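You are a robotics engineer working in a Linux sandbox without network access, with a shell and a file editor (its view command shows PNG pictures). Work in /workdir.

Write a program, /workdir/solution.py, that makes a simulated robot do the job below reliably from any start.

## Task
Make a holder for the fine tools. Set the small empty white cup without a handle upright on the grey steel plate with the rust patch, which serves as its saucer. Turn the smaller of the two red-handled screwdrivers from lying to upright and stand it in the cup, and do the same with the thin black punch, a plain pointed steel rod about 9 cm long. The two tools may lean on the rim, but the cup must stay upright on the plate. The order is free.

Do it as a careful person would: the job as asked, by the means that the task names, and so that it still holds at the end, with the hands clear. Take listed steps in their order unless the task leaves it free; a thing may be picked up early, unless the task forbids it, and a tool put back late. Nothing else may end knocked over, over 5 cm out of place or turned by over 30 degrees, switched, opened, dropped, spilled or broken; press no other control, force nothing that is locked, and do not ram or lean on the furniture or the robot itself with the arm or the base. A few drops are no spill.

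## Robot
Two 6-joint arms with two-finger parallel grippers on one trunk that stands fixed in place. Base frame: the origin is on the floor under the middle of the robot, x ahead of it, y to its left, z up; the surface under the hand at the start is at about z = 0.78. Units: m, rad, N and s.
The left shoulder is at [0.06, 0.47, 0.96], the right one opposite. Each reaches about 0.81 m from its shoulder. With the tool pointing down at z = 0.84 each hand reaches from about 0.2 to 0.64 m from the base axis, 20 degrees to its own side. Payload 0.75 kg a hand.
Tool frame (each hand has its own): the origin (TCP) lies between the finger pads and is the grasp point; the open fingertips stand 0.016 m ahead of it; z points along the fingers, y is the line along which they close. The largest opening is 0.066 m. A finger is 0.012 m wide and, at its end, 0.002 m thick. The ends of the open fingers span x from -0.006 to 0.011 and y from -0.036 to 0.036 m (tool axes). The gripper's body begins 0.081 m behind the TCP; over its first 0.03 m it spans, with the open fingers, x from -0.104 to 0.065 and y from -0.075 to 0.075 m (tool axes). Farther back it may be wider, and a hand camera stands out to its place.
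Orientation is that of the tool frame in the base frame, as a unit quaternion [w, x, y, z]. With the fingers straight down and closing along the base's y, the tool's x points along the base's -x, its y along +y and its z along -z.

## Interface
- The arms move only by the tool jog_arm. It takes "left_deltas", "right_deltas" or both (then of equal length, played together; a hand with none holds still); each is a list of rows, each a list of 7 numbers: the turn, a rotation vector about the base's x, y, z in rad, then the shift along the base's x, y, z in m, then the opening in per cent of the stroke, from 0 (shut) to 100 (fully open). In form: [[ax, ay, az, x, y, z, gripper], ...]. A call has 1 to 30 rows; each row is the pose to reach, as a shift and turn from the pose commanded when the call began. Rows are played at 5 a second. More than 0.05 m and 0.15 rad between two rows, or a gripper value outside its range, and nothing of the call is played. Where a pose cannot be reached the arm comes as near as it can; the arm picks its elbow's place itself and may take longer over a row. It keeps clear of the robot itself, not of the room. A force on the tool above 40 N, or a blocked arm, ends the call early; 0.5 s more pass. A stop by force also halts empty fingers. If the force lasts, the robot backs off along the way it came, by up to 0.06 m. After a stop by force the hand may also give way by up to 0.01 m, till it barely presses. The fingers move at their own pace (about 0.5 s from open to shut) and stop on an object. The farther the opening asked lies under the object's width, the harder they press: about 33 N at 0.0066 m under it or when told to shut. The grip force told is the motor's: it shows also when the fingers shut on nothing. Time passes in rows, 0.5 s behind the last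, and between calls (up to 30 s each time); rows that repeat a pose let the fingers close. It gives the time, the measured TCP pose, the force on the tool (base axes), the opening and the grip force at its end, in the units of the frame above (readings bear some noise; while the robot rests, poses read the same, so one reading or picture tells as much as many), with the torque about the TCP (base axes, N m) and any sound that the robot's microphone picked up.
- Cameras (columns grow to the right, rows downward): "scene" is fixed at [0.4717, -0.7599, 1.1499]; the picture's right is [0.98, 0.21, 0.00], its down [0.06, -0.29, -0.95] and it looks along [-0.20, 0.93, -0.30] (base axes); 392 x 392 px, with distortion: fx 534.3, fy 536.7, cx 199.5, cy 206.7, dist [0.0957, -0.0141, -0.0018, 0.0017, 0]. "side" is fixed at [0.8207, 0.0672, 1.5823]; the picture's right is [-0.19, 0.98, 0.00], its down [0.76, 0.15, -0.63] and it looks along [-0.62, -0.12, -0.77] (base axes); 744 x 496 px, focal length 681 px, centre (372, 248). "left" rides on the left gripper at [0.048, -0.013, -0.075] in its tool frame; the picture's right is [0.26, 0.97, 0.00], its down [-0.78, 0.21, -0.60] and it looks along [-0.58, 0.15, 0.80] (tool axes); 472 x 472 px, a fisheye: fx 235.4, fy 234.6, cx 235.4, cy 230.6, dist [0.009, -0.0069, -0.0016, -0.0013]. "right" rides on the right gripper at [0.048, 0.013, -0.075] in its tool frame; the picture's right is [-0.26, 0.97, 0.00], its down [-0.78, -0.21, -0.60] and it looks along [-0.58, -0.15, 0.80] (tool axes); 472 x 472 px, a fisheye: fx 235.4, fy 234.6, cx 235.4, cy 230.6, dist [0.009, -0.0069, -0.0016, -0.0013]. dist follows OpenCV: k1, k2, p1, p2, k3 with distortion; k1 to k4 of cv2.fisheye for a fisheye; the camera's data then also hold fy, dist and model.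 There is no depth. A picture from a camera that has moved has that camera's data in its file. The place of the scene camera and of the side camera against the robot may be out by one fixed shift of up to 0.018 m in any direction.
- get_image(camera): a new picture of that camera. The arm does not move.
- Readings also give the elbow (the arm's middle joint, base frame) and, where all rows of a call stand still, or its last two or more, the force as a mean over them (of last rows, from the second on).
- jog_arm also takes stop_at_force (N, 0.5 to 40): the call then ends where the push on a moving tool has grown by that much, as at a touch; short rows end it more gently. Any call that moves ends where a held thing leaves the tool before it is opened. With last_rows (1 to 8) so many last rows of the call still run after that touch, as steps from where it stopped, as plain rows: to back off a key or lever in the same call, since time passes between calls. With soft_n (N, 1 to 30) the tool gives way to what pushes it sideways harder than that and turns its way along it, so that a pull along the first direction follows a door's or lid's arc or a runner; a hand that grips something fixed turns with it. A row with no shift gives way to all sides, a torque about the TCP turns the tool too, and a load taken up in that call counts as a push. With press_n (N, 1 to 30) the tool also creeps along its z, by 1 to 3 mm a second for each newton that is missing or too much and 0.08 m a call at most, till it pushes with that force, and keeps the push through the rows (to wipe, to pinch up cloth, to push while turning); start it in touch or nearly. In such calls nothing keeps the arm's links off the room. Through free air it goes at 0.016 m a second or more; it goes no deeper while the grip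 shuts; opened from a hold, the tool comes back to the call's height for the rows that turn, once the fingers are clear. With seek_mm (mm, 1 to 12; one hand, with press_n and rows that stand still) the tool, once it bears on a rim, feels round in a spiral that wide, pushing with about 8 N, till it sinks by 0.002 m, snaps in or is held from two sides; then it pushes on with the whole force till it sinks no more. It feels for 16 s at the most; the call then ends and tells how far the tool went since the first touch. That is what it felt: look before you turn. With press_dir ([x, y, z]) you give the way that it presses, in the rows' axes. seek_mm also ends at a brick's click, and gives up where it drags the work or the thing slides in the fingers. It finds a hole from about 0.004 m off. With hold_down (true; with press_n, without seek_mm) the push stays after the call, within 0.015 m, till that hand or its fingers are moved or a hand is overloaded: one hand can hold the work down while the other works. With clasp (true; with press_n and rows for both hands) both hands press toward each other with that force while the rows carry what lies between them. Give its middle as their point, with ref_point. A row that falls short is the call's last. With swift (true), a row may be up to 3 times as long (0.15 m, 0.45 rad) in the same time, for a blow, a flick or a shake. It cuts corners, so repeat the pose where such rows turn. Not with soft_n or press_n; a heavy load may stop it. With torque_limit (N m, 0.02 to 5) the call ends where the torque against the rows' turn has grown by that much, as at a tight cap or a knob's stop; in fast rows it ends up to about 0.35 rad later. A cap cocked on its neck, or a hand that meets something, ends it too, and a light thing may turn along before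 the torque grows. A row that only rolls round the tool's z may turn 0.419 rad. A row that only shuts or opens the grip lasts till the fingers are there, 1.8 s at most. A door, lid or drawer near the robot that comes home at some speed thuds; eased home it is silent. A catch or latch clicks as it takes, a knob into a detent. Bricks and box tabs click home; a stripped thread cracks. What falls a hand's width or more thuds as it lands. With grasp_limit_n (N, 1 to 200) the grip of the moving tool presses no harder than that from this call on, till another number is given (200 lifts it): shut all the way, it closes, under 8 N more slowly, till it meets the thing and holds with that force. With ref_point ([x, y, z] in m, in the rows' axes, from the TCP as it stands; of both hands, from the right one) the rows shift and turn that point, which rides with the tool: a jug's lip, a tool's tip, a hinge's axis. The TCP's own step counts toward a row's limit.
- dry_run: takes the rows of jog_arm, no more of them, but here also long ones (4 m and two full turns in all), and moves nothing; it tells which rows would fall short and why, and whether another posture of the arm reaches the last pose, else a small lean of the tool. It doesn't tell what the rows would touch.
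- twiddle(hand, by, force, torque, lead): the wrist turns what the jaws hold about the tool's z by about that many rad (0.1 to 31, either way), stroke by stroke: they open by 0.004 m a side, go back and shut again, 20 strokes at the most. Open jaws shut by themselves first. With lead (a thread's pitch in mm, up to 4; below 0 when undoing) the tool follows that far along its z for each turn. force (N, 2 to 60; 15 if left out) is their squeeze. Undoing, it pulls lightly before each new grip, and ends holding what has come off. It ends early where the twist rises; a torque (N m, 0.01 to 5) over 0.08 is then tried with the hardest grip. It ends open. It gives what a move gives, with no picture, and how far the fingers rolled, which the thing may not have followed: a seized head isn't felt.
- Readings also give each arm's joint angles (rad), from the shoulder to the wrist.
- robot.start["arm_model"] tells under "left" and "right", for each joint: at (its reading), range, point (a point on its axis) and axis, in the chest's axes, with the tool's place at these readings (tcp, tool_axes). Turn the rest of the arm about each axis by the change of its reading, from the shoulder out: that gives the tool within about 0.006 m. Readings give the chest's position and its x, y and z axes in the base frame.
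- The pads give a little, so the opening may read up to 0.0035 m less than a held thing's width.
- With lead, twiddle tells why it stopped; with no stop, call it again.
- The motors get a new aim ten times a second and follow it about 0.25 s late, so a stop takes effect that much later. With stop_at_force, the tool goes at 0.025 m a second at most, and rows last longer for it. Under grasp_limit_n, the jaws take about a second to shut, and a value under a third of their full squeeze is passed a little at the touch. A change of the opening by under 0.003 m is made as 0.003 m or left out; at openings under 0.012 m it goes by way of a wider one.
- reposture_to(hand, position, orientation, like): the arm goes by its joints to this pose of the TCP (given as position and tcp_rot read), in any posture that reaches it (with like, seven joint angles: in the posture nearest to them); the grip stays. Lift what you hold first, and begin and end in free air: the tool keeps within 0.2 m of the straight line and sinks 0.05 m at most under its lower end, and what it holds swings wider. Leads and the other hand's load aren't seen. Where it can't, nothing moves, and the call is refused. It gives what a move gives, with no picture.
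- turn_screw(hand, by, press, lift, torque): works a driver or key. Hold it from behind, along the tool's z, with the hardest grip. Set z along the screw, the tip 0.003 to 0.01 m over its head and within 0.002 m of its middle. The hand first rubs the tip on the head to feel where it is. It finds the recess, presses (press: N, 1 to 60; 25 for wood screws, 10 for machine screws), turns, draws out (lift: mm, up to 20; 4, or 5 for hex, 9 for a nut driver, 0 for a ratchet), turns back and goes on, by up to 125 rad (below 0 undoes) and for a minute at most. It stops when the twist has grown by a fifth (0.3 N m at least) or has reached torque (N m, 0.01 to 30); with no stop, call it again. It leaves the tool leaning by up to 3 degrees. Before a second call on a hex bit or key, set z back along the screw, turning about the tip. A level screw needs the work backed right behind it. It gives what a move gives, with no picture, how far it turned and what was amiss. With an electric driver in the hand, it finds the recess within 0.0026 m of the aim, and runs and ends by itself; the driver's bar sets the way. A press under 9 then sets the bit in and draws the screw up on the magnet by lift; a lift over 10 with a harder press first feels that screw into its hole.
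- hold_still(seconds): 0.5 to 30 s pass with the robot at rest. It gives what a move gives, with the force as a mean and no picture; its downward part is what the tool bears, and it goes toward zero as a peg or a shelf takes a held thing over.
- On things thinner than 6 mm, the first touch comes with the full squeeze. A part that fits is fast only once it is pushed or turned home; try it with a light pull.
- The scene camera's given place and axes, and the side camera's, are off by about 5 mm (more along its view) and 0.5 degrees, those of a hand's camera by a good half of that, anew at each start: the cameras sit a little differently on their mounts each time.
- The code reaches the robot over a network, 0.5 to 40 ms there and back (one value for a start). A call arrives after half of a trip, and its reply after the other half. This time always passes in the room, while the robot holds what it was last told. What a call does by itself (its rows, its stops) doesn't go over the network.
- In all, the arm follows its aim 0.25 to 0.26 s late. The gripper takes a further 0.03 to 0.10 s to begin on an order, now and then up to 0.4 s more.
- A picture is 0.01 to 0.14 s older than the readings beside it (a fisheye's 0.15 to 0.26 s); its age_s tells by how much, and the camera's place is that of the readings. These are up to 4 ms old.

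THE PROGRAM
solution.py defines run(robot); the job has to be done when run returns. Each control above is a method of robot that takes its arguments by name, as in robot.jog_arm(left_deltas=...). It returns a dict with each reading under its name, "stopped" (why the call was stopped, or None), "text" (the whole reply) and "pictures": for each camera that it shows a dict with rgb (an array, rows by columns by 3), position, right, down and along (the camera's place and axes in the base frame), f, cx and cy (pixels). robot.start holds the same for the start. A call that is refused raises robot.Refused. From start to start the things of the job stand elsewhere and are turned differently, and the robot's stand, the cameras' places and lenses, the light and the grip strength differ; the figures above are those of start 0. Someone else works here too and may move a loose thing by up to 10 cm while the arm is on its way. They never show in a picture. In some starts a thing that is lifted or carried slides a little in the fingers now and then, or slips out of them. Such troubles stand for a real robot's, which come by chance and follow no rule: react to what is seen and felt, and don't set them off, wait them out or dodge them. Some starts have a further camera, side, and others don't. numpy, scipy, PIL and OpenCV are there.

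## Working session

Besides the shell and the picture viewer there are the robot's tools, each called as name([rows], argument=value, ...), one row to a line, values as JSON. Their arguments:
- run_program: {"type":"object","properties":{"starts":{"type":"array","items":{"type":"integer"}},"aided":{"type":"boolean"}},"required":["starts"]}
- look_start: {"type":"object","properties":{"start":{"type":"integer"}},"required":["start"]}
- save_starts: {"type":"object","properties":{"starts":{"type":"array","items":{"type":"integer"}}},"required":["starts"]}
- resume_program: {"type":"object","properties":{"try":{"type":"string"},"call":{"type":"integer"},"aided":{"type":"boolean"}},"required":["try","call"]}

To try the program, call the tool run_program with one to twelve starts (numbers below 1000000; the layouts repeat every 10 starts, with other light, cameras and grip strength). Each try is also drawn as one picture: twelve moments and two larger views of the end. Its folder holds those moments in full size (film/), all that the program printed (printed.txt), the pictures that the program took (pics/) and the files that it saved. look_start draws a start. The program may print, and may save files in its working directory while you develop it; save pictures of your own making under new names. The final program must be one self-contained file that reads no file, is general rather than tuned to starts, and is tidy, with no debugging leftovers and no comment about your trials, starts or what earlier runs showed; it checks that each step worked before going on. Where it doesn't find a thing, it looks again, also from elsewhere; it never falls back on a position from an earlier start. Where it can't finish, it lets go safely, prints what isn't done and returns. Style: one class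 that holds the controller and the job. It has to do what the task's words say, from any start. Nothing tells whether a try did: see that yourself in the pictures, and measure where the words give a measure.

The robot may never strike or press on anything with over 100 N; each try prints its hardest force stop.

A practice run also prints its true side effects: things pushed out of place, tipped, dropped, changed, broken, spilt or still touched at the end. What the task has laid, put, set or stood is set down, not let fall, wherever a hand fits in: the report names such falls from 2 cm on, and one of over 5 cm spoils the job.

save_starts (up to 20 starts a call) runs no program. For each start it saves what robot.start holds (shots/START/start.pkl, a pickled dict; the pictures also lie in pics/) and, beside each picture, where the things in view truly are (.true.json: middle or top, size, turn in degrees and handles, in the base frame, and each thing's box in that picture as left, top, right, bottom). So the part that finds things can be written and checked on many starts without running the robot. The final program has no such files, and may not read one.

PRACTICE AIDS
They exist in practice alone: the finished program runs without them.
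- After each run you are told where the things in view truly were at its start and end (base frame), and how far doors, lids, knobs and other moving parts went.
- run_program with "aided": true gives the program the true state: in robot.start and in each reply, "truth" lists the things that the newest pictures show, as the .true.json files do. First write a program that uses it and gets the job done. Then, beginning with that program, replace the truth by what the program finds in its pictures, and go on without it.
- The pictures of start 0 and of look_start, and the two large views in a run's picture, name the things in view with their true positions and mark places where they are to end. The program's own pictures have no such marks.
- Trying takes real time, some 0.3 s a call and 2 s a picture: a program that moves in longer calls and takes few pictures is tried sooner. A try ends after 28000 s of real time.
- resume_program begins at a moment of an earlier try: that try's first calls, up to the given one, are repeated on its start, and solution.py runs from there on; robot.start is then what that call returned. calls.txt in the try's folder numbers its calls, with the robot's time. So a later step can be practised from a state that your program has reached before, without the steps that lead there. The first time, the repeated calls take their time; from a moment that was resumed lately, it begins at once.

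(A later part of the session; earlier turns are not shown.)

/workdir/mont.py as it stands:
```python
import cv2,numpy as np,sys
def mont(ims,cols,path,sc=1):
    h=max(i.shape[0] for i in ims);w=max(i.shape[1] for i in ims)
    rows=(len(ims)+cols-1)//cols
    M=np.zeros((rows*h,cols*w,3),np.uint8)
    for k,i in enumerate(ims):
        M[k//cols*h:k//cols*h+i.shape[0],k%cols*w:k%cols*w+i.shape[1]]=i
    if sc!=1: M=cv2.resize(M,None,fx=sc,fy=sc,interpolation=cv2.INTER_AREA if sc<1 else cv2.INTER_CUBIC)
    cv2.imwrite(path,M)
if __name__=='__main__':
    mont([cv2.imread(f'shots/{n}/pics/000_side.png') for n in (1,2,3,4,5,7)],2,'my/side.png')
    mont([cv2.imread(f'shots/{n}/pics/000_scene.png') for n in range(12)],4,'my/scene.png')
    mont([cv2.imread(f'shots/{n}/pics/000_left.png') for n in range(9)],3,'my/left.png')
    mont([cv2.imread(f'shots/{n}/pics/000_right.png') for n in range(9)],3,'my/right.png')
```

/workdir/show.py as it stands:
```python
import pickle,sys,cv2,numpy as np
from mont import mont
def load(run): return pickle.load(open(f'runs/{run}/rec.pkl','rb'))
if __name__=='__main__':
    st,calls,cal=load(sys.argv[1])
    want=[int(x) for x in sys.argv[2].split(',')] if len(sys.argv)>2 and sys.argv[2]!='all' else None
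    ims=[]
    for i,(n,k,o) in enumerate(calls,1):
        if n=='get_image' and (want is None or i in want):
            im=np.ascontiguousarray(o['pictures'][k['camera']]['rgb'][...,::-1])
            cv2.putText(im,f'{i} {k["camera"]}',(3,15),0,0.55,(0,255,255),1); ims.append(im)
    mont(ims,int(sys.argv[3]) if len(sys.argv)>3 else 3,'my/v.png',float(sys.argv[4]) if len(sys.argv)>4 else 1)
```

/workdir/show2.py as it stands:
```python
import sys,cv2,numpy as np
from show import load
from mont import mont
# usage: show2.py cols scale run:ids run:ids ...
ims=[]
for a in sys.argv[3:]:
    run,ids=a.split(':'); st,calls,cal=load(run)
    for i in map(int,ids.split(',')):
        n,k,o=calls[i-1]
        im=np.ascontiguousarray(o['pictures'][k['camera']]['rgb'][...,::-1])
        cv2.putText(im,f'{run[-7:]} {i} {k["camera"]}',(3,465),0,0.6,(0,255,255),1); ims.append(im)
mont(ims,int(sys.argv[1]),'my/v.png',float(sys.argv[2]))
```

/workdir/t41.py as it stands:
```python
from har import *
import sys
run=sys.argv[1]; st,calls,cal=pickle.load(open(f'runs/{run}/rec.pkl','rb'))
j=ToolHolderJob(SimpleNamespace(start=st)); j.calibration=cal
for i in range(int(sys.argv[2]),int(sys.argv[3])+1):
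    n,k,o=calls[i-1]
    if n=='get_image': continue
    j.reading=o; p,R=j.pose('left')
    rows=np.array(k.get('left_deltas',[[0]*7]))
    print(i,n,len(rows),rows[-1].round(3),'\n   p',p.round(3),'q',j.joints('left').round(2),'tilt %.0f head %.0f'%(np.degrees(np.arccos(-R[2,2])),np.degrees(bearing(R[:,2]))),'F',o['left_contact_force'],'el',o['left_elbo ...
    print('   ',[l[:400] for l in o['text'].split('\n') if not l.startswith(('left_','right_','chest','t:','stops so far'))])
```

run_program(starts=[326,336,324,322,328,321,327])

```text
start 326: the program ran to its end; ended at 249 s after 115 calls; force stops 0; side effects: none; picture: runs/016_start326/film.png
truly, at the start (base frame, m): soap cup middle [0.338, -0.336, 0.815], turned 101.0 degrees; steel plate middle [0.355, -0.186, 0.784], turned -130.0 degrees; small screwdriver middle [0.389, 0.206, 0.786], turned -128.0 degrees; centre punch middle [0.293, 0.114, 0.783], turned 115.0 degrees; large screwdriver middle [0.394, 0.142, 0.792], turned -112.0 degrees; tailstock handwheel middle [0.376, 0.262, 0.883], turned to -0.0 degrees (shut 0.0, open 360.0); drill switch middle [0.689, -0.4, 0.972], turned to 0.0 degrees (shut 0.0, open 24.0); t-handle key middle [0.445, 0.084, 0.784], turned -35.0 degrees; drill lever middle [0.685, -0.445, 1.043], turned to -0.0 degrees (shut 0.0, open 72.0); emery stick middle [0.541, -0.405, 0.785], turned 85.0 degrees; wooden mallet middle [0.49, 0.046, 0.811], turned -90.0 degrees; black lever middle [0.455, 0.152, 0.787], turned -162.0 degrees; motor shaft middle [0.515, 0.164, 0.8], turned to -0.0 degrees (shut 0.0, open 360.0); drill quill middle [0.72, -0.4, 0.948], slid to -0.0 (shut 0.0, open 0.036); tailstock quill middle [0.376, 0.332, 0.885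], slid to 0.0 (shut -0.008, open 0.014); feed handwheel middle [0.312, 0.28, 0.815], turned to 0.0 degrees (shut 0.0, open 360.0)
truly, at the end (base frame, m): soap cup middle [0.356, -0.186, 0.823], turned 124.0 degrees; steel plate middle [0.355, -0.186, 0.784], turned -130.0 degrees; small screwdriver middle [0.358, -0.185, 0.83], turned -49.0 degrees; centre punch middle [0.353, -0.196, 0.833], turned -95.0 degrees; half-turned bar middle [0.376, 0.426, 0.885], turned 86.0 degrees; first chuck jaw middle [0.384, 0.48, 0.898], slid to 0.0 (shut 0.0, open 0.004); live centre middle [0.376, 0.356, 0.885], turned to 0.0 degrees (shut 0.0, open 360.0); second chuck jaw middle [0.361, 0.48, 0.885], slid to 0.0 (shut 0.0, open 0.004); tailstock quill middle [0.376, 0.332, 0.885], slid to 0.0 (shut -0.008, open 0.014); lathe chuck middle [0.376, 0.495, 0.885], turned to 0.0 degrees (shut 0.0, open 360.0); cross slide middle [0.322, 0.393, 0.849], slid to -0.0 (shut -0.022, open 0.009); chuck ring middle [0.376, 0.505, 0.885], turned to 2.0 degrees (shut 0.0, open 170.0); cross slide handwheel middle [0.234, 0.403, 0.827], turned to -0.0 degrees (shut 0.0, open 360.0); tailstock handwheel middle [0.376, 0.262, 0.883], turned to -0.0 degrees (shut 0.0, open 360.0); lathe carriage middle [0.316, 0.403, 0.825], slid to 0.0 (shut -0.066, open 0.018); swarf ball middle [0.356, 0.35, 0.837], turned -90.0 degrees
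truly, parts that move: tailstock handwheel turns from 0 (shut) to 360 (open) degrees: -0 at the start, -0 to -0 on the way, -0 at the end; drill switch turns from 0 (shut) to 24 (open) degrees: 0 at the start, 0 to 0 on the way, 0 at the end; drill lever turns from 0 (shut) to 72 (open) degrees: -0 at the start, -0 to -0 on the way, -0 at the end; motor shaft turns from 0 (shut) to 360 (open) degrees: -0 at the start, -0 to -0 on the way, -0 at the end; drill quill slides from 0 (shut) to 36 (open) mm: -0 at the start, -0 to -0 on the way, -0 at the end; tailstock quill slides from -8 (shut) to 14 (open) mm: 0 at the start, 0 to 0 on the way, 0 at the end; feed handwheel turns from 0 (shut) to 360 (open) degrees: 0 at the start, 0 to 0 on the way, 0 at the end; live centre turns from 0 (shut) to 360 (open) degrees: 0 at the start, 0 to 0 on the way, 0 at the end
Done: the cup is on the plate and both tools stand in it.

start 336: the program ran to its end; ended at 555 s after 226 calls; force stops 0; side effects: none; picture: runs/016_start336/film.png
truly, at the start (base frame, m): soap cup middle [0.338, -0.336, 0.815], turned 101.0 degrees; steel plate middle [0.355, -0.186, 0.784], turned -130.0 degrees; small screwdriver middle [0.389, 0.206, 0.786], turned -128.0 degrees; centre punch middle [0.293, 0.114, 0.783], turned 115.0 degrees; large screwdriver middle [0.394, 0.142, 0.792], turned -112.0 degrees; tailstock handwheel middle [0.376, 0.262, 0.883], turned to -0.0 degrees (shut 0.0, open 360.0); t-handle key middle [0.445, 0.084, 0.784], turned -35.0 degrees; wooden mallet middle [0.49, 0.046, 0.811], turned -90.0 degrees; black lever middle [0.455, 0.152, 0.787], turned -162.0 degrees; motor shaft middle [0.515, 0.164, 0.8], turned to -0.0 degrees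 (shut 0.0, open 360.0); feed handwheel middle [0.312, 0.28, 0.815], turned to 0.0 degrees (shut 0.0, open 360.0); spare motor middle [0.542, 0.201, 0.828], turned -118.0 degrees; sheet offcut middle [0.546, 0.005, 0.781], turned -90.0 degrees; live centre middle [0.376, 0.356, 0.885], turned to 0.0 degrees (shut 0.0, open 360.0); spacer tube middle [0.576, 0.002, 0.787], turned -117.0 degrees; swarf tangle middle [0.33, 0.348, 0.829], turned -90.0 degrees
truly, at the end (base frame, m): soap cup middle [0.355, -0.187, 0.823], turned 120.0 degrees; steel plate middle [0.355, -0.186, 0.784], turned -130.0 degrees; small screwdriver middle [0.348, -0.186, 0.831], turned -96.0 degrees; centre punch middle [0.356, -0.195, 0.833], turned -96.0 degrees; half-turned bar middle [0.376, 0.426, 0.885], turned 86.0 degrees; first chuck jaw middle [0.384, 0.48, 0.898], slid to 0.0 (shut 0.0, open 0.004); live centre middle [0.376, 0.356, 0.885], turned to 0.0 degrees (shut 0.0, open 360.0); second chuck jaw middle [0.361, 0.48, 0.885], slid to 0.0 (shut 0.0, open 0.004); cross slide middle [0.322, 0.393, 0.849], slid to -0.0 (shut -0.022, open 0.009); lathe chuck middle [0.376, 0.495, 0.885], turned to 0.0 degrees (shut 0.0, open 360.0); cross slide handwheel middle [0.234, 0.403, 0.827], turned to -0.0 degrees (shut 0.0, open 360.0); lathe carriage middle [0.316, 0.403, 0.825], slid to 0.0 (shut -0.066, open 0.018); tailstock handwheel middle [0.376, 0.262, 0.883], turned to -0.0 degrees (shut 0.0, open 360.0); swarf tangle middle [0.33, 0.348, 0.829], turned -90.0 degrees; paper strip middle [0.29, 0.414, 0.788], its own corners [[0.283, 0.528, 0.788], [0.283, 0.301, 0.788], [0.296, 0.301, 0.788], [0.296, 0.528, 0.788]], 100% lying open; feed handwheel middle [0.312, 0.28, 0.815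], turned to 0.0 degrees (shut 0.0, open 360.0)
truly, parts that move: tailstock handwheel turns from 0 (shut) to 360 (open) degrees: -0 at the start, -0 to -0 on the way, -0 at the end; motor shaft turns from 0 (shut) to 360 (open) degrees: -0 at the start, -0 to -0 on the way, -0 at the end; feed handwheel turns from 0 (shut) to 360 (open) degrees: 0 at the start, 0 to 0 on the way, 0 at the end; live centre turns from 0 (shut) to 360 (open) degrees: 0 at the start, 0 to 0 on the way, 0 at the end; cross slide slides from -22 (shut) to 9 (open) mm: -0 at the start, -0 to -0 on the way, -0 at the end; first chuck jaw slides from 0 (shut) to 4 (open) mm: 0 at the start, 0 to 0 on the way, 0 at the end; second chuck jaw slides from 0 (shut) to 4 (open) mm: 0 at the start, 0 to 0 on the way, 0 at the end; lathe chuck turns from 0 (shut) to 360 (open) degrees: 0 at the start, 0 to 0 on the way, 0 at the end
stand_tool: the left arm stopped in row 10 (left hand): the held thing left the 
stand_tool: the punch was not found
Done: the cup is on the plate and both tools stand in it.

start 324: the program ran to its end; ended at 272 s after 123 calls; force stops 0; side effects: none; picture: runs/016_start324/film.png
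truly, at the start (base frame, m): soap cup middle [0.468, -0.328, 0.815], turned -177.0 degrees; steel plate middle [0.505, -0.169, 0.784], turned -101.0 degrees; small screwdriver middle [0.439, 0.206, 0.786], turned -128.0 degrees; centre punch middle [0.346, -0.046, 0.783], turned -18.0 degrees; tailstock handwheel middle [0.426, 0.262, 0.883], turned to -0.0 degrees (shut 0.0, open 360.0); large screwdriver middle [0.444, 0.143, 0.792], turned -112.0 degrees; feed handwheel middle [0.362, 0.28, 0.815], turned to 0.0 degrees (shut 0.0, open 360.0); tailstock quill middle [0.426, 0.332, 0.885], slid to 0.0 (shut -0.008, open 0.014); t-handle key middle [0.495, 0.085, 0.784], turned -35.0 degrees; black lever middle [0.505, 0.152, 0.787], turned -162.0 degrees; wooden mallet middle [0.54, 0.046, 0.811], turned -90.0 degrees; live centre middle [0.426, 0.356, 0.885], turned to 0.0 degrees (shut 0.0, open 360.0); swarf tangle middle [0.38, 0.348, 0.829], turned -90.0 degrees; swarf ball middle [0.406, 0.35, 0.837], turned -90.0 degrees; motor shaft middle [0.565, 0.164, 0.8], turned to -0.0 degrees (shut 0.0, open 360.0); spare motor middle [0.592, 0.201, 0.828], turned -118.0 degrees
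truly, at the end (base frame, m): soap cup middle [0.504, -0.156, 0.823], turned -161.0 degrees; steel plate middle [0.505, -0.169, 0.784], turned -101.0 degrees; small screwdriver middle [0.502, -0.158, 0.831], turned 131.0 degrees; centre punch middle [0.508, -0.145, 0.833], turned 67.0 degrees; half-turned bar middle [0.426, 0.427, 0.885], turned 86.0 degrees; second chuck jaw middle [0.41, 0.48, 0.885], slid to 0.0 (shut 0.0, open 0.004); live centre middle [0.426, 0.356, 0.885], turned to 0.0 degrees (shut 0.0, open 360.0); cross slide middle [0.372, 0.393, 0.849], slid to -0.0 (shut -0.022, open 0.009); cross slide handwheel middle [0.284, 0.403, 0.827], turned to -0.0 degrees (shut 0.0, open 360.0); first chuck jaw middle [0.434, 0.48, 0.898], slid to 0.0 (shut 0.0, open 0.004); tailstock quill middle [0.426, 0.332, 0.885], slid to 0.0 (shut -0.008, open 0.014); lathe chuck middle [0.426, 0.495, 0.885], turned to 0.0 degrees (shut 0.0, open 360.0); chuck ring middle [0.426, 0.505, 0.885], turned to 2.0 degrees (shut 0.0, open 170.0); lathe carriage middle [0.366, 0.403, 0.825], slid to 0.0 (shut -0.066, open 0.018); third chuck jaw middle [0.434, 0.48, 0.872], slid to 0.0 (shut 0.0, open 0.004); swarf tangle middle [0.38, 0.348, 0.829], turned -90.0 degrees
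truly, parts that move: tailstock handwheel turns from 0 (shut) to 360 (open) degrees: -0 at the start, -0 to -0 on the way, -0 at the end; feed handwheel turns from 0 (shut) to 360 (open) degrees: 0 at the start, 0 to 0 on the way, 0 at the end; tailstock quill slides from -8 (shut) to 14 (open) mm: 0 at the start, 0 to 0 on the way, 0 at the end; live centre turns from 0 (shut) to 360 (open) degrees: 0 at the start, 0 to 0 on the way, 0 at the end; motor shaft turns from 0 (shut) to 360 (open) degrees: -0 at the start, -0 to -0 on the way, -0 at the end; cross slide slides from -22 (shut) to 9 (open) mm: -0 at the start, -0 to -0 on the way, -0 at the end; first chuck jaw slides from 0 (shut) to 4 (open) mm: 0 at the start, 0 to 0 on the way, 0 at the end; second chuck jaw slides from 0 (shut) to 4 (open) mm: 0 at the start, 0 to 0 on the way, 0 at the end
Done: the cup is on the plate and both tools stand in it.

start 322: the program ran to its end; ended at 267 s after 124 calls; force stops 0; side effects: none; picture: runs/016_start322/film.png
truly, at the start (base frame, m): soap cup middle [0.385, -0.104, 0.815], turned 24.0 degrees; steel plate middle [0.512, -0.092, 0.784], turned -81.0 degrees; small screwdriver middle [0.439, 0.256, 0.786], turned -128.0 degrees; centre punch middle [0.332, 0.008, 0.783], turned -108.0 degrees; tailstock handwheel middle [0.426, 0.312, 0.883], turned to -0.0 degrees (shut 0.0, open 360.0); large screwdriver middle [0.444, 0.193, 0.792], turned -112.0 degrees; feed handwheel middle [0.362, 0.33, 0.815], turned to 0.0 degrees (shut 0.0, open 360.0); black lever middle [0.505, 0.202, 0.787], turned -162.0 degrees; t-handle key middle [0.495, 0.135, 0.784], turned -35.0 degrees; wooden mallet middle [0.54, 0.096, 0.811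], turned -90.0 degrees; motor shaft middle [0.565, 0.214, 0.8], turned to -0.0 degrees (shut 0.0, open 360.0); swarf tangle middle [0.38, 0.398, 0.829], turned -90.0 degrees; spare motor middle [0.592, 0.251, 0.828], turned -118.0 degrees; sheet offcut middle [0.596, 0.055, 0.781], turned -90.0 degrees; cross slide middle [0.372, 0.443, 0.849], slid to -0.0 (shut -0.022, open 0.009); spacer tube middle [0.626, 0.052, 0.787], turned -117.0 degrees
truly, at the end (base frame, m): soap cup middle [0.514, -0.09, 0.823], turned 19.0 degrees; steel plate middle [0.512, -0.092, 0.784], turned -81.0 degrees; small screwdriver middle [0.511, -0.093, 0.831], turned 136.0 degrees; centre punch middle [0.518, -0.08, 0.833], turned 66.0 degrees; cross slide middle [0.372, 0.443, 0.849], slid to -0.0 (shut -0.022, open 0.009); half-turned bar middle [0.426, 0.477, 0.885], turned 86.0 degrees; cross slide handwheel middle [0.284, 0.453, 0.827], turned to -0.0 degrees (shut 0.0, open 360.0); tailstock handwheel middle [0.426, 0.312, 0.883], turned to -0.0 degrees (shut 0.0, open 360.0); second chuck jaw middle [0.41, 0.53, 0.885], slid to 0.0 (shut 0.0, open 0.004); first chuck jaw middle [0.434, 0.53, 0.898], slid to 0.0 (shut 0.0, open 0.004); lathe carriage middle [0.366, 0.453, 0.825], slid to 0.0 (shut -0.066, open 0.018); lathe chuck middle [0.426, 0.545, 0.885], turned to 0.0 degrees (shut 0.0, open 360.0); chuck ring middle [0.426, 0.555, 0.885], turned to 2.0 degrees (shut 0.0, open 170.0); feed handwheel middle [0.362, 0.33, 0.815], turned to 0.0 degrees (shut 0.0, open 360.0); third chuck jaw middle [0.434, 0.53, 0.872], slid to 0.0 (shut 0.0, open 0.004); paper strip middle [0.34, 0.464, 0.788], its own corners [[0.333, 0.578, 0.788], [0.333, 0.351, 0.788], [0.346, 0.351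, 0.788], [0.346, 0.578, 0.788]], 100% lying open
truly, parts that move: tailstock handwheel turns from 0 (shut) to 360 (open) degrees: -0 at the start, -0 to -0 on the way, -0 at the end; feed handwheel turns from 0 (shut) to 360 (open) degrees: 0 at the start, 0 to 0 on the way, 0 at the end; motor shaft turns from 0 (shut) to 360 (open) degrees: -0 at the start, -0 to -0 on the way, -0 at the end; cross slide slides from -22 (shut) to 9 (open) mm: -0 at the start, -0 to -0 on the way, -0 at the end; lathe carriage slides from -66 (shut) to 18 (open) mm: 0 at the start, 0 to 0 on the way, 0 at the end; first chuck jaw slides from 0 (shut) to 4 (open) mm: 0 at the start, 0 to 0 on the way, 0 at the end; second chuck jaw slides from 0 (shut) to 4 (open) mm: 0 at the start, 0 to 0 on the way, 0 at the end; third chuck jaw slides from 0 (shut) to 4 (open) mm: 0 at the start, 0 to 0 on the way, 0 at the end
Done: the cup is on the plate and both tools stand in it.

start 328: the program ran to its end; ended at 472 s after 241 calls; force stops 4, the hardest at 40 N; side effects: none; picture: runs/016_start328/film.png
truly, at the start (base frame, m): soap cup middle [0.34, -0.296, 0.815], turned 161.0 degrees; steel plate middle [0.397, -0.176, 0.784], turned 82.0 degrees; small screwdriver middle [0.389, 0.206, 0.786], turned -128.0 degrees; centre punch middle [0.317, -0.003, 0.783], turned -17.0 degrees; large screwdriver middle [0.394, 0.142, 0.792], turned -112.0 degrees; t-handle key middle [0.445, 0.084, 0.784], turned -35.0 degrees; tailstock handwheel middle [0.376, 0.262, 0.883], turned to -0.0 degrees (shut 0.0, open 360.0); wooden mallet middle [0.49, 0.046, 0.811], turned -90.0 degrees; black lever middle [0.455, 0.152, 0.787], turned -162.0 degrees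; emery stick middle [0.541, -0.405, 0.785], turned 85.0 degrees; drill lever middle [0.685, -0.445, 1.043], turned to -0.0 degrees (shut 0.0, open 72.0); drill switch middle [0.689, -0.4, 0.972], turned to 0.0 degrees (shut 0.0, open 24.0); sheet offcut middle [0.546, 0.005, 0.781], turned -90.0 degrees; feed handwheel middle [0.312, 0.28, 0.815], turned to 0.0 degrees (shut 0.0, open 360.0); motor shaft middle [0.515, 0.164, 0.8], turned to -0.0 degrees (shut 0.0, open 360.0); spacer tube middle [0.576, 0.002, 0.787], turned -117.0 degrees
truly, at the end (base frame, m): soap cup middle [0.398, -0.174, 0.823], turned 172.0 degrees; steel plate middle [0.397, -0.176, 0.784], turned 82.0 degrees; small screwdriver middle [0.394, -0.177, 0.831], turned 122.0 degrees; centre punch middle [0.399, -0.163, 0.834], turned 84.0 degrees; half-turned bar middle [0.376, 0.426, 0.885], turned 86.0 degrees; live centre middle [0.376, 0.356, 0.885], turned to 0.0 degrees (shut 0.0, open 360.0); first chuck jaw middle [0.384, 0.48, 0.898], slid to 0.0 (shut 0.0, open 0.004); second chuck jaw middle [0.361, 0.48, 0.885], slid to 0.0 (shut 0.0, open 0.004); tailstock quill middle [0.376, 0.332, 0.885], slid to 0.0 (shut -0.008, open 0.014); cross slide middle [0.322, 0.393, 0.849], slid to -0.0 (shut -0.022, open 0.009); lathe chuck middle [0.376, 0.495, 0.885], turned to 0.0 degrees (shut 0.0, open 360.0); chuck ring middle [0.376, 0.505, 0.885], turned to 2.0 degrees (shut 0.0, open 170.0); cross slide handwheel middle [0.234, 0.403, 0.827], turned to -0.0 degrees (shut 0.0, open 360.0); tailstock handwheel middle [0.376, 0.262, 0.883], turned to -0.0 degrees (shut 0.0, open 360.0); lathe carriage middle [0.316, 0.403, 0.825], slid to 0.0 (shut -0.066, open 0.018); swarf tangle middle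 [0.33, 0.348, 0.829], turned -90.0 degrees
truly, parts that move: tailstock handwheel turns from 0 (shut) to 360 (open) degrees: -0 at the start, -0 to -0 on the way, -0 at the end; drill lever turns from 0 (shut) to 72 (open) degrees: -0 at the start, -0 to -0 on the way, -0 at the end; drill switch turns from 0 (shut) to 24 (open) degrees: 0 at the start, 0 to 0 on the way, 0 at the end; feed handwheel turns from 0 (shut) to 360 (open) degrees: 0 at the start, 0 to 0 on the way, 0 at the end; motor shaft turns from 0 (shut) to 360 (open) degrees: -0 at the start, -6.2 to -0 on the way, -5.4 at the end; tailstock quill slides from -8 (shut) to 14 (open) mm: 0 at the start, 0 to 0 on the way, 0 at the end; live centre turns from 0 (shut) to 360 (open) degrees: 0 at the start, 0 to 0 on the way, 0 at the end; cross slide slides from -22 (shut) to 9 (open) mm: -0 at the start, -0 to -0 on the way, -0 at the end
stand_tool: the right arm stopped in row 5 (right hand): the force on the tool p
stand_tool: the punch did not stay in view
stand_tool: the punch did not stay in view
stand_tool: the right arm stopped in row 6 (right hand): the force on the tool p
stand_tool: the right arm stopped in row 6 (right hand): the force on the tool p
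stand_tool: the right arm stopped in row 4 (right hand): the force on the tool p
Done: the cup is on the plate and both tools stand in it.

start 321: the program ran to its end; ended at 240 s after 110 calls; force stops 0; side effects: none; picture: runs/016_start321/film.png
truly, at the start (base frame, m): soap cup middle [0.42, -0.247, 0.815], turned 174.0 degrees; steel plate middle [0.435, -0.133, 0.784], turned 168.0 degrees; small screwdriver middle [0.389, 0.256, 0.786], turned -128.0 degrees; centre punch middle [0.283, -0.109, 0.783], turned 140.0 degrees; large screwdriver middle [0.394, 0.192, 0.792], turned -112.0 degrees; t-handle key middle [0.445, 0.134, 0.784], turned -35.0 degrees; tailstock handwheel middle [0.376, 0.312, 0.883], turned to -0.0 degrees (shut 0.0, open 360.0); wooden mallet middle [0.49, 0.096, 0.811], turned -90.0 degrees; black lever middle [0.455, 0.202, 0.787], turned -162.0 degrees; sheet offcut middle [0.546, 0.055, 0.781], turned -90.0 degrees; motor shaft middle [0.515, 0.214, 0.8], turned to -0.0 degrees (shut 0.0, open 360.0); feed handwheel middle [0.312, 0.33, 0.815], turned to 0.0 degrees (shut 0.0, open 360.0); spacer tube middle [0.576, 0.052, 0.787], turned -117.0 degrees; tailstock quill middle [0.376, 0.382, 0.885], slid to 0.0 (shut -0.008, open 0.014); spare motor middle [0.542, 0.251, 0.828], turned -118.0 degrees; ball-peen hammer middle [0.616, 0.062, 0.791], turned -124.0 degrees
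truly, at the end (base frame, m): soap cup middle [0.437, -0.132, 0.823], turned -176.0 degrees; steel plate middle [0.435, -0.133, 0.784], turned 168.0 degrees; small screwdriver middle [0.432, -0.135, 0.831], turned 126.0 degrees; centre punch middle [0.436, -0.12, 0.834], turned 82.0 degrees; live centre middle [0.376, 0.406, 0.885], turned to 0.0 degrees (shut 0.0, open 360.0); tailstock quill middle [0.376, 0.382, 0.885], slid to 0.0 (shut -0.008, open 0.014); half-turned bar middle [0.376, 0.476, 0.885], turned 86.0 degrees; tailstock handwheel middle [0.376, 0.312, 0.883], turned to -0.0 degrees (shut 0.0, open 360.0); cross slide middle [0.322, 0.443, 0.849], slid to -0.0 (shut -0.022, open 0.009); cross slide handwheel middle [0.234, 0.453, 0.827], turned to -0.0 degrees (shut 0.0, open 360.0); lathe carriage middle [0.316, 0.453, 0.825], slid to 0.0 (shut -0.066, open 0.018); feed handwheel middle [0.312, 0.33, 0.815], turned to 0.0 degrees (shut 0.0, open 360.0); socket screw middle [0.439, 0.214, 0.783], turned 71.0 degrees; large screwdriver middle [0.394, 0.192, 0.792], turned -112.0 degrees; drill lever middle [0.685, -0.395, 1.043], turned to -0.0 degrees (shut 0.0, open 72.0); spare motor middle [0.542, 0.251, 0.828], turned -118.0 degrees
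truly, parts that move: tailstock handwheel turns from 0 (shut) to 360 (open) degrees: -0 at the start, -0 to -0 on the way, -0 at the end; motor shaft turns from 0 (shut) to 360 (open) degrees: -0 at the start, -0 to -0 on the way, -0 at the end; feed handwheel turns from 0 (shut) to 360 (open) degrees: 0 at the start, 0 to 0 on the way, 0 at the end; tailstock quill slides from -8 (shut) to 14 (open) mm: 0 at the start, 0 to 0 on the way, 0 at the end; live centre turns from 0 (shut) to 360 (open) degrees: 0 at the start, 0 to 0 on the way, 0 at the end; cross slide slides from -22 (shut) to 9 (open) mm: -0 at the start, -0 to -0 on the way, -0 at the end; first chuck jaw slides from 0 (shut) to 4 (open) mm: 0 at the start, 0 to 0 on the way, 0 at the end; lathe carriage slides from -66 (shut) to 18 (open) mm: 0 at the start, 0 to 0 on the way, 0 at the end
Done: the cup is on the plate and both tools stand in it.

start 327: the program ran to its end; ended at 236 s after 112 calls; force stops 0; side effects: none; picture: runs/016_start327/film.png
truly, at the start (base frame, m): soap cup middle [0.314, -0.157, 0.815], turned 50.0 degrees; steel plate middle [0.448, -0.084, 0.784], turned 96.0 degrees; small screwdriver middle [0.389, 0.256, 0.786], turned -128.0 degrees; centre punch middle [0.311, 0.068, 0.783], turned -179.0 degrees; tailstock handwheel middle [0.376, 0.312, 0.883], turned to -0.0 degrees (shut 0.0, open 360.0); large screwdriver middle [0.394, 0.193, 0.792], turned -112.0 degrees; t-handle key middle [0.445, 0.135, 0.784], turned -35.0 degrees; black lever middle [0.455, 0.202, 0.787], turned -162.0 degrees; wooden mallet middle [0.49, 0.096, 0.811], turned -90.0 degrees; tailstock quill middle [0.376, 0.382, 0.885], slid to 0.0 (shut -0.008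, open 0.014); feed handwheel middle [0.312, 0.33, 0.815], turned to 0.0 degrees (shut 0.0, open 360.0); motor shaft middle [0.515, 0.214, 0.8], turned to -0.0 degrees (shut 0.0, open 360.0); live centre middle [0.376, 0.406, 0.885], turned to 0.0 degrees (shut 0.0, open 360.0); spare motor middle [0.542, 0.251, 0.828], turned -118.0 degrees; sheet offcut middle [0.546, 0.055, 0.781], turned -90.0 degrees; swarf ball middle [0.356, 0.4, 0.837], turned -90.0 degrees
truly, at the end (base frame, m): soap cup middle [0.45, -0.082, 0.823], turned 44.0 degrees; steel plate middle [0.448, -0.084, 0.784], turned 96.0 degrees; small screwdriver middle [0.456, -0.081, 0.831], turned -77.0 degrees; centre punch middle [0.45, -0.092, 0.833], turned -82.0 degrees; live centre middle [0.376, 0.406, 0.885], turned to 0.0 degrees (shut 0.0, open 360.0); tailstock quill middle [0.376, 0.382, 0.885], slid to 0.0 (shut -0.008, open 0.014); half-turned bar middle [0.376, 0.477, 0.885], turned 86.0 degrees; tailstock handwheel middle [0.376, 0.312, 0.883], turned to -0.0 degrees (shut 0.0, open 360.0); cross slide middle [0.322, 0.443, 0.849], slid to -0.0 (shut -0.022, open 0.009); first chuck jaw middle [0.384, 0.53, 0.898], slid to 0.0 (shut 0.0, open 0.004); second chuck jaw middle [0.36, 0.53, 0.885], slid to 0.0 (shut 0.0, open 0.004); swarf ball middle [0.356, 0.4, 0.837], turned -90.0 degrees; lathe chuck middle [0.376, 0.545, 0.885], turned to 0.0 degrees (shut 0.0, open 360.0); cross slide handwheel middle [0.234, 0.453, 0.827], turned to -0.0 degrees (shut 0.0, open 360.0); lathe carriage middle [0.316, 0.453, 0.825], slid to 0.0 (shut -0.066, open 0.018); chuck ring middle [0.376, 0.555, 0.885], turned to 2.0 degrees (shut 0.0, open 170.0)
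truly, parts that move: tailstock handwheel turns from 0 (shut) to 360 (open) degrees: -0 at the start, -0 to -0 on the way, -0 at the end; tailstock quill slides from -8 (shut) to 14 (open) mm: 0 at the start, 0 to 0 on the way, 0 at the end; feed handwheel turns from 0 (shut) to 360 (open) degrees: 0 at the start, 0 to 0 on the way, 0 at the end; motor shaft turns from 0 (shut) to 360 (open) degrees: -0 at the start, -0 to -0 on the way, -0 at the end; live centre turns from 0 (shut) to 360 (open) degrees: 0 at the start, 0 to 0 on the way, 0 at the end; cross slide slides from -22 (shut) to 9 (open) mm: -0 at the start, -0 to -0 on the way, -0 at the end; first chuck jaw slides from 0 (shut) to 4 (open) mm: 0 at the start, 0 to 0 on the way, 0 at the end; lathe carriage slides from -66 (shut) to 18 (open) mm: 0 at the start, 0 to 0 on the way, 0 at the end
Done: the cup is on the plate and both tools stand in it.
```

```bash
cd /workdir; grep -n ">>>\|!!\| approach \|update punch\| hover " runs/016_start328/dbg.txt | cut -c1-200 | head -70
```

```text
73:27 approach cup ('right', 0, 15) 0.665
106:42 update punch 0.0011 truth None
111:45 update punch inf truth None
116:48 update punch 0.0902 truth None
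121:50 update punch 0.0007 truth None
126:52 update punch 0.0004 truth None
131:55 update punch 0.0007 truth None
136:59 approach punch ('right', 10, 0) 6.1946
139:  !! 62 jog_arm ['stopped in row 5 (right hand): the force on the tool passed its limit at 40 N (the readings are from after the stop); the commanded pose is now the measured one']
140:>>> stand_tool: the right arm stopped in row 5 (right hand): the force on the tool passed its limit at 40 N (the readings are from after the stop); the commanded pose is now the measured one
156:69 update punch inf truth None
161:71 update punch 0.0039 truth None
166:73 update punch inf truth None
171:75 update punch 0.0003 truth None
176:77 update punch inf truth None
181:79 update punch 0.0005 truth None
186:81 update punch inf truth None
191:83 update punch 0.0003 truth None
196:85 update punch inf truth None
201:87 update punch 0.0003 truth None
202:>>> stand_tool: the punch did not stay in view
216:92 update punch inf truth None
221:94 update punch 0.0002 truth None
226:96 update punch inf truth None
231:98 update punch 0.0004 truth None
236:100 update punch inf truth None
241:102 update punch 0.0003 truth None
246:104 update punch inf truth None
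251:106 update punch 0.0003 truth None
256:108 update punch inf truth None
261:110 update punch 0.0009 truth None
262:>>> stand_tool: the punch did not stay in view
276:115 update punch 0.0004 truth None
281:118 update punch 0.0002 truth None
286:122 approach punch ('right', 0, 0) 5.5314
289:  !! 125 jog_arm ['stopped in row 6 (right hand): the force on the tool passed its limit at 40 N (the readings are from after the stop); the commanded pose is now the measured one']
290:>>> stand_tool: the right arm stopped in row 6 (right hand): the force on the tool passed its limit at 40 N (the readings are from after the stop); the commanded pose is now the measured one
306:132 update punch 0.0021 truth None
311:135 update punch 0.0012 truth None
316:139 approach punch ('right', 0, 0) 4.7322
321:  !! 144 jog_arm ['stopped in row 6 (right hand): the force on the tool passed its limit at 40 N (the readings are from after the stop); the commanded pose is now the measured one']
322:>>> stand_tool: the right arm stopped in row 6 (right hand): the force on the tool passed its limit at 40 N (the readings are from after the stop); the commanded pose is now the measured one
338:151 update punch 0.001 truth None
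343:154 update punch 0.0006 truth None
348:158 approach punch ('right', 0, 0) 4.7965
352:  !! 162 jog_arm ['stopped in row 4 (right hand): the force on the tool passed its limit at 40 N (the readings are from after the stop); the commanded pose is now the measured one']
353:>>> stand_tool: the right arm stopped in row 4 (right hand): the force on the tool passed its limit at 40 N (the readings are from after the stop); the commanded pose is now the measured one
369:169 update punch 0.0028 truth None
374:172 update punch 0.0003 truth None
377:174 approach punch ('right', 0, 0) 4.4656
386:180 update punch 0.0007 truth None
387:183 hover ('right', 'punch') 45 2.3693 tilt 80.0
398:188 hover ('right', 'punch', [45]) 45 1.337 tilt 79.0
461:212 approach screwdriver ('left', 20, 0) 5.9863
472:222 hover ('left', 'screwdriver') 15 5.0603 tilt 74.0
527:>>> Done: the cup is on the plate and both tools stand in it.
```

View /workdir/runs/016_start328/film.png

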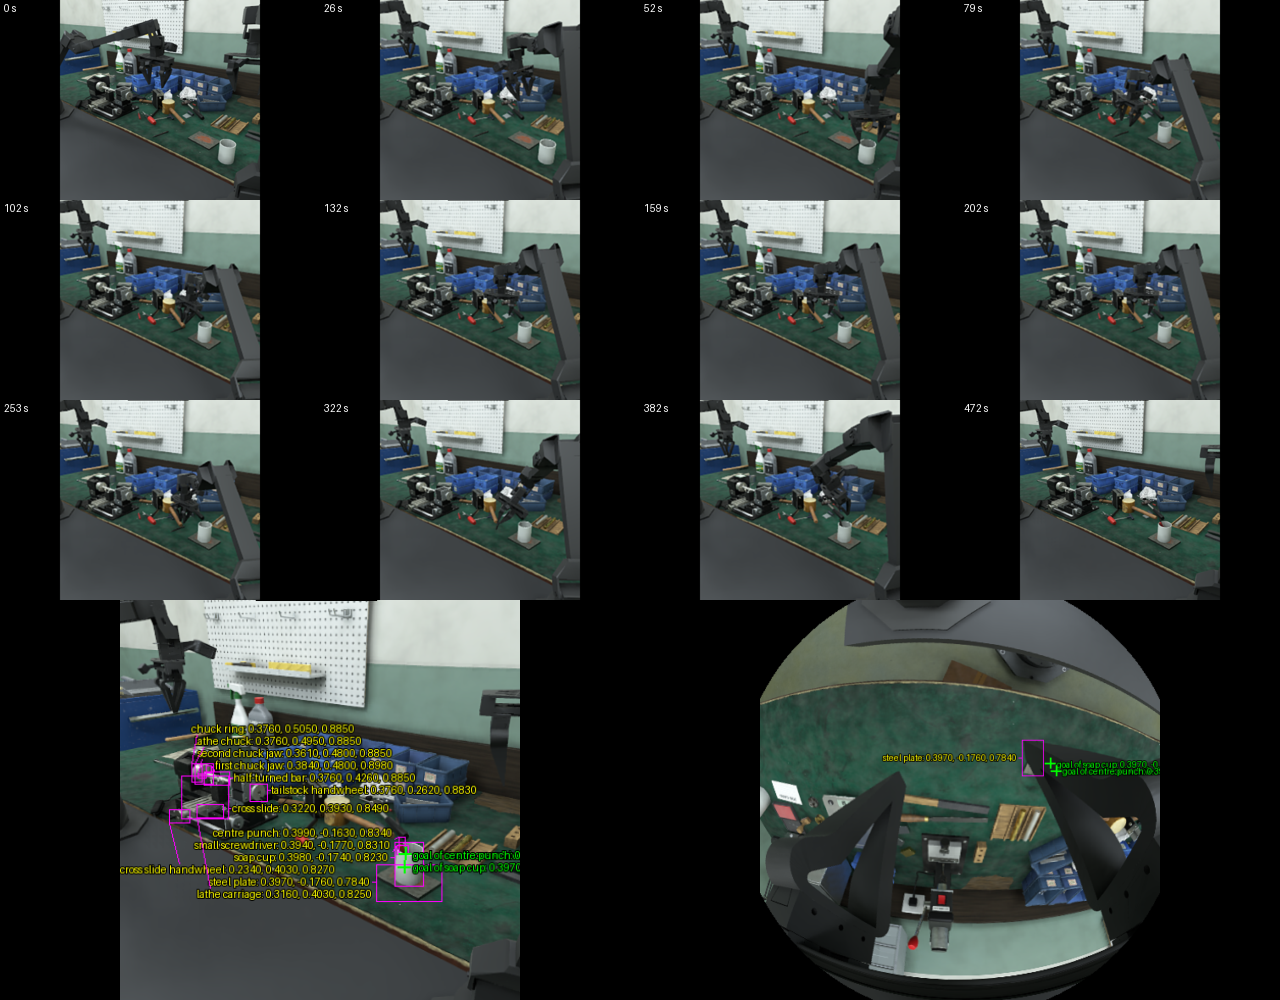

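```bash
cd /workdir && sed -n '104,141p;283,290p;313,322p;345,353p;374,386p' runs/016_start328/dbg.txt | grep -v "look (" | cut -c1-175; sed -i "s/'left'/H/g; s/left_deltas/'+H+'_deltas/; s/o\['left_/o[H+'_/g" t41.py; sed -i "s/k.get(''+H/k.get(H/; s/^run=sys.argv\[1\];/H=sys.argv[4]; run=sys.argv[1];/" t41.py; python3 t41.py 016_start328 59 62 right | cut -c1-170 | grep -v "joints allow"; python3 show2.py 3 0.9 016_start328:45,48,55,69,71,118
```

```text
      find_lying_tool ['punch', 0.015] (0.96, [[0.3598, -0.0187, 0.7835], [0.2778, 0.0073, 0.7835]])
      find_lying_tool ['punch', 0.15] (0.96, [[0.3602, -0.0188, 0.7835], [0.2783, 0.0076, 0.7835]])
42 update punch 0.0011 truth None
44 move right [ 0.355 -0.017  0.813] err [0.1 2.7 0.7] [0.4 0.  0.2] F [3.8, 6.5, 6.9] t 82.2
      find_lying_tool ['punch', 0.015] (-1.15, [[0.3623, -0.0107, 0.7835], [0.2803, 0.0152, 0.7835]])
      find_lying_tool ['punch', 0.15] (0.27, [[0.473, -0.0739, 0.7835], [0.394, -0.0401, 0.7835]])
45 update punch inf truth None
47 travel right [ 0.338 -0.014  0.871] err [ 0.5 -0.5 -0.4] [-0.  -0.1 -0.1] F [3.2, 4.7, 6.3] t 87.4
      find_lying_tool ['punch', 0.015] (-1.15, [[0.3606, -0.0161, 0.7835], [0.2786, 0.0098, 0.7835]])
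      find_lying_tool ['punch', 0.15] (0.9, [[0.4411, -0.0579, 0.7835], [0.3597, -0.0301, 0.7835]])
48 update punch 0.0902 truth None
49 travel right [ 0.4   -0.058  0.949] err [0.3 0.2 2.9] [ 0.   0.2 -0.1] F [-1.6, -2.1, -8.8] t 90.4
      find_lying_tool ['punch', 0.015] (0.79, [[0.4409, -0.0585, 0.7835], [0.3595, -0.0307, 0.7835]])
      find_lying_tool ['punch', 0.15] (0.79, [[0.4384, -0.0576, 0.7835], [0.3569, -0.03, 0.7835]])
50 update punch 0.0007 truth None
51 travel right [ 0.436 -0.057  0.847] err [ 0.3 -0.6 -3.1] [ 0.1 -0.1  0.1] F [3.8, 4.2, 5.6] t 94.6
      find_lying_tool ['punch', 0.015] (0.73, [[0.4408, -0.0587, 0.7835], [0.3594, -0.0311, 0.7835]])
      find_lying_tool ['punch', 0.15] (0.74, [[0.437, -0.0573, 0.7835], [0.3555, -0.03, 0.7835]])
52 update punch 0.0004 truth None
54 move right [ 0.436 -0.057  0.813] err [ 1.7 -0.4  8.7] [ 0.2 -0.2 -0.1] F [0.2, -0.3, 14.1] t 98.1
      find_lying_tool ['punch', 0.015] (0.86, [[0.4415, -0.0586, 0.7835], [0.36, -0.0311, 0.7835]])
      find_lying_tool ['punch', 0.15] (0.75, [[0.4384, -0.0575, 0.7835], [0.3569, -0.03, 0.7835]])
55 update punch 0.0007 truth None
56 move right [ 0.437 -0.057  0.813] err [2.1 1.3 8.4] [ 0.8 -0.6 -0.1] F [14.1, 12.7, 22.2] t 100.0
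57 move right [ 0.437 -0.057  0.813] err [2.1 1.  8.6] [ 0.8 -0.5 -0.1] F [-15.5, -17.7, 16.3] t 101.1
58 move right [ 0.437 -0.057  0.813] err [2.1 1.1 8.6] [ 0.6 -0.5 -0.2] F [-9.6, -11.1, 20.1] t 102.2
59 move right [ 0.437 -0.057  0.813] err [2.2 1.4 8.4] [ 0.6 -0.6 -0.2] F [4.5, 0.4, 26.6] t 103.3
59 approach punch ('right', 10, 0) 6.1946
60 move right [ 0.437 -0.057  0.803] err [ 3.4  3.7 17.5] [ 1.3 -1.   0.6] F [4.3, 1.1, 36.5] t 104.8
61 move right [ 0.437 -0.057  0.803] err [ 4.3  4.4 17.7] [ 1.4 -1.4  0. ] F [1.8, -1.8, 36.1] t 106.3
  !! 62 jog_arm ['stopped in row 5 (right hand): the force on the tool passed its limit at 40 N (the readings are from after the stop); the commanded pose is now the measured 
>>> stand_tool: the right arm stopped in row 5 (right hand): the force on the tool passed its limit at 40 N (the readings are from after the stop); the commanded pose is now t
63 regain ('left',) {'right'} [0.    0.018 0.008 0.    0.002 0.   ]
120 move right [ 0.435 -0.051  0.812] err [3.2 1.9 9.6] [ 0.8 -0.9 -0.1] F [5.8, 7.0, 25.1] t 228.8
121 move right [ 0.435 -0.051  0.812] err [3.3 1.8 9.6] [ 0.9 -1.  -0.2] F [-8.8, -10.6, 22.8] t 230.1
122 move right [ 0.435 -0.051  0.812] err [3.3 1.7 9.4] [ 1.1 -0.8 -0.3] F [4.4, 4.7, 25.7] t 231.4
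122 approach punch ('right', 0, 0) 5.5314
123 move right [ 0.435 -0.051  0.802] err [ 4.4  3.  18.8] [ 1.1 -1.3  0.4] F [-10.4, -13.6, 31.6] t 233.1
124 move right [ 0.435 -0.051  0.802] err [ 4.6  3.5 19.2] [ 1.6 -1.3  0.1] F [-6.9, -10.6, 32.1] t 234.8
  !! 125 jog_arm ['stopped in row 6 (right hand): the force on the tool passed its limit at 40 N (the readings are from after the stop); the commanded pose is now the measured
>>> stand_tool: the right arm stopped in row 6 (right hand): the force on the tool passed its limit at 40 N (the readings are from after the stop); the commanded pose is now t
137 move right [ 0.436 -0.049  0.812] err [3.2 3.5 9.7] [ 1.3 -0.6 -0.1] F [8.2, 11.1, 22.7] t 254.2
138 move right [ 0.436 -0.049  0.812] err [3.3 3.4 9.6] [ 1.2 -0.9 -0. ] F [3.3, 3.7, 25.9] t 255.5
139 move right [ 0.436 -0.049  0.812] err [3.3 3.2 9.7] [ 1.2 -1.1  0. ] F [16.8, 19.5, 27.2] t 256.8
139 approach punch ('right', 0, 0) 4.7322
140 move right [ 0.436 -0.049  0.802] err [ 3.5  3.9 19.4] [ 1.2 -1.5 -0. ] F [10.9, 11.1, 34.2] t 258.6
141 move right [ 0.436 -0.049  0.802] err [ 3.3  3.9 19.3] [ 1.6 -1.4 -0.1] F [2.3, 1.9, 32.7] t 260.1
142 move right [ 0.436 -0.049  0.802] err [ 3.1  4.1 19.5] [ 1.6 -1.3 -0. ] F [-10.8, -11.9, 27.6] t 261.8
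143 move right [ 0.436 -0.049  0.802] err [ 3.5  4.  19.4] [ 1.4 -1.3  0. ] F [-20.2, -23.3, 25.1] t 263.3
  !! 144 jog_arm ['stopped in row 6 (right hand): the force on the tool passed its limit at 40 N (the readings are from after the stop); the commanded pose is now the measured
>>> stand_tool: the right arm stopped in row 6 (right hand): the force on the tool passed its limit at 40 N (the readings are from after the stop); the commanded pose is now t
156 move right [ 0.437 -0.048  0.812] err [0.8 2.5 3.7] [ 0.8 -0.5 -0.3] F [1.5, 3.7, 12.3] t 282.6
157 move right [ 0.437 -0.048  0.812] err [-0.1  0.4  3.6] [ 0.1 -0.1  0.1] F [-10.7, -8.3, 13.6] t 283.7
158 move right [ 0.437 -0.048  0.812] err [0.1 0.7 3.3] [ 0.2 -0.2  0.3] F [7.9, 10.4, 21.5] t 284.6
158 approach punch ('right', 0, 0) 4.7965
159 move right [ 0.437 -0.048  0.802] err [ 1.1  1.5 12.9] [ 0.4 -0.4  0.4] F [1.4, 4.0, 30.4] t 285.9
160 move right [ 0.437 -0.048  0.802] err [ 1.4  2.1 12.8] [ 0.6 -0.5  0.4] F [6.9, 10.4, 34.6] t 287.2
161 move right [ 0.437 -0.048  0.802] err [ 1.6  2.2 12.7] [ 0.9 -0.9  0.2] F [8.5, 11.1, 33.7] t 288.5
  !! 162 jog_arm ['stopped in row 4 (right hand): the force on the tool passed its limit at 40 N (the readings are from after the stop); the commanded pose is now the measured
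>>> stand_tool: the right arm stopped in row 4 (right hand): the force on the tool passed its limit at 40 N (the readings are from after the stop); the commanded pose is now t
172 update punch 0.0003 truth None
173 move right [ 0.438 -0.051  0.812] err [-1.1 -0.2 -2.5] [-0.3 -0.1  0.4] F [2.7, 2.8, 5.3] t 306.9
174 move right [ 0.438 -0.051  0.812] err [ 1.  -0.8 -0.3] [-0.1  0.  -0. ] F [-1.2, -1.0, -7.7] t 307.8
174 approach punch ('right', 0, 0) 4.4656
175 move right [ 0.438 -0.051  0.802] err [-0.3 -0.2 -1.6] [ 0.3  0.1 -0.1] F [1.0, 0.8, 4.9] t 308.9
176 move right [ 0.438 -0.051  0.794] err [-0.7 -0.7  2.4] [ 0.1  0.3 -0.1] F [-8.2, -9.0, 8.9] t 310.2
177 move right [ 0.438 -0.051  0.792] err [-0.6 -0.6  4.8] [ 0.1  0.3 -0.1] F [-9.0, -10.9, 10.6] t 311.3
178 touch_down right [ 0.438 -0.051  0.796] err [-0.6 -0.6  0.6] [ 0.   0.3 -0.1] F [2.5, 2.1, -2.7] t 312.2
179 grip ('right', 0.0) 0.0055 33.1
      find_lying_tool ['punch', 0.015] (0.97, [[0.4455, -0.053, 0.7835], [0.3638, -0.0261, 0.7835]])
      find_lying_tool ['punch', 0.15] (0.75, [[0.4425, -0.052, 0.7835], [0.3607, -0.0252, 0.7835]])
180 update punch 0.0007 truth None
59 jog_arm 3 [-0.004  0.004  0.01  -0.001 -0.001 -0.004 31.818] 
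   p [ 0.438 -0.055  0.821] q [0.78 0.96 0.83 0.18 1.39 1.09] tilt 10 head 157 F [4.5, 0.4, 26.6] el [0.2579, -0.2729, 1.0839]
60 jog_arm 5 [ 0.003 -0.005  0.001  0.     0.001 -0.011 31.818] 
   p [ 0.439 -0.053  0.82 ] q [0.78 0.96 0.83 0.18 1.38 1.08] tilt 10 head 153 F [4.3, 1.1, 36.5] el [0.2579, -0.2729, 1.0839]
61 jog_arm 5 [-0.003  0.002 -0.015 -0.001  0.    -0.002 31.818] 
   p [ 0.44  -0.052  0.82 ] q [0.78 0.96 0.83 0.18 1.37 1.09] tilt 9 head 151 F [1.8, -1.8, 36.1] el [0.2579, -0.2729, 1.0839]
62 jog_arm 5 [-0.002  0.002 -0.    -0.    -0.001 -0.001 31.818] 
   p [ 0.44  -0.052  0.822] q [0.78 0.95 0.83 0.18 1.37 1.09] tilt 9 head 150 F [-17.6, -17.3, -1.0] el [0.2583, -0.273, 1.085]
```

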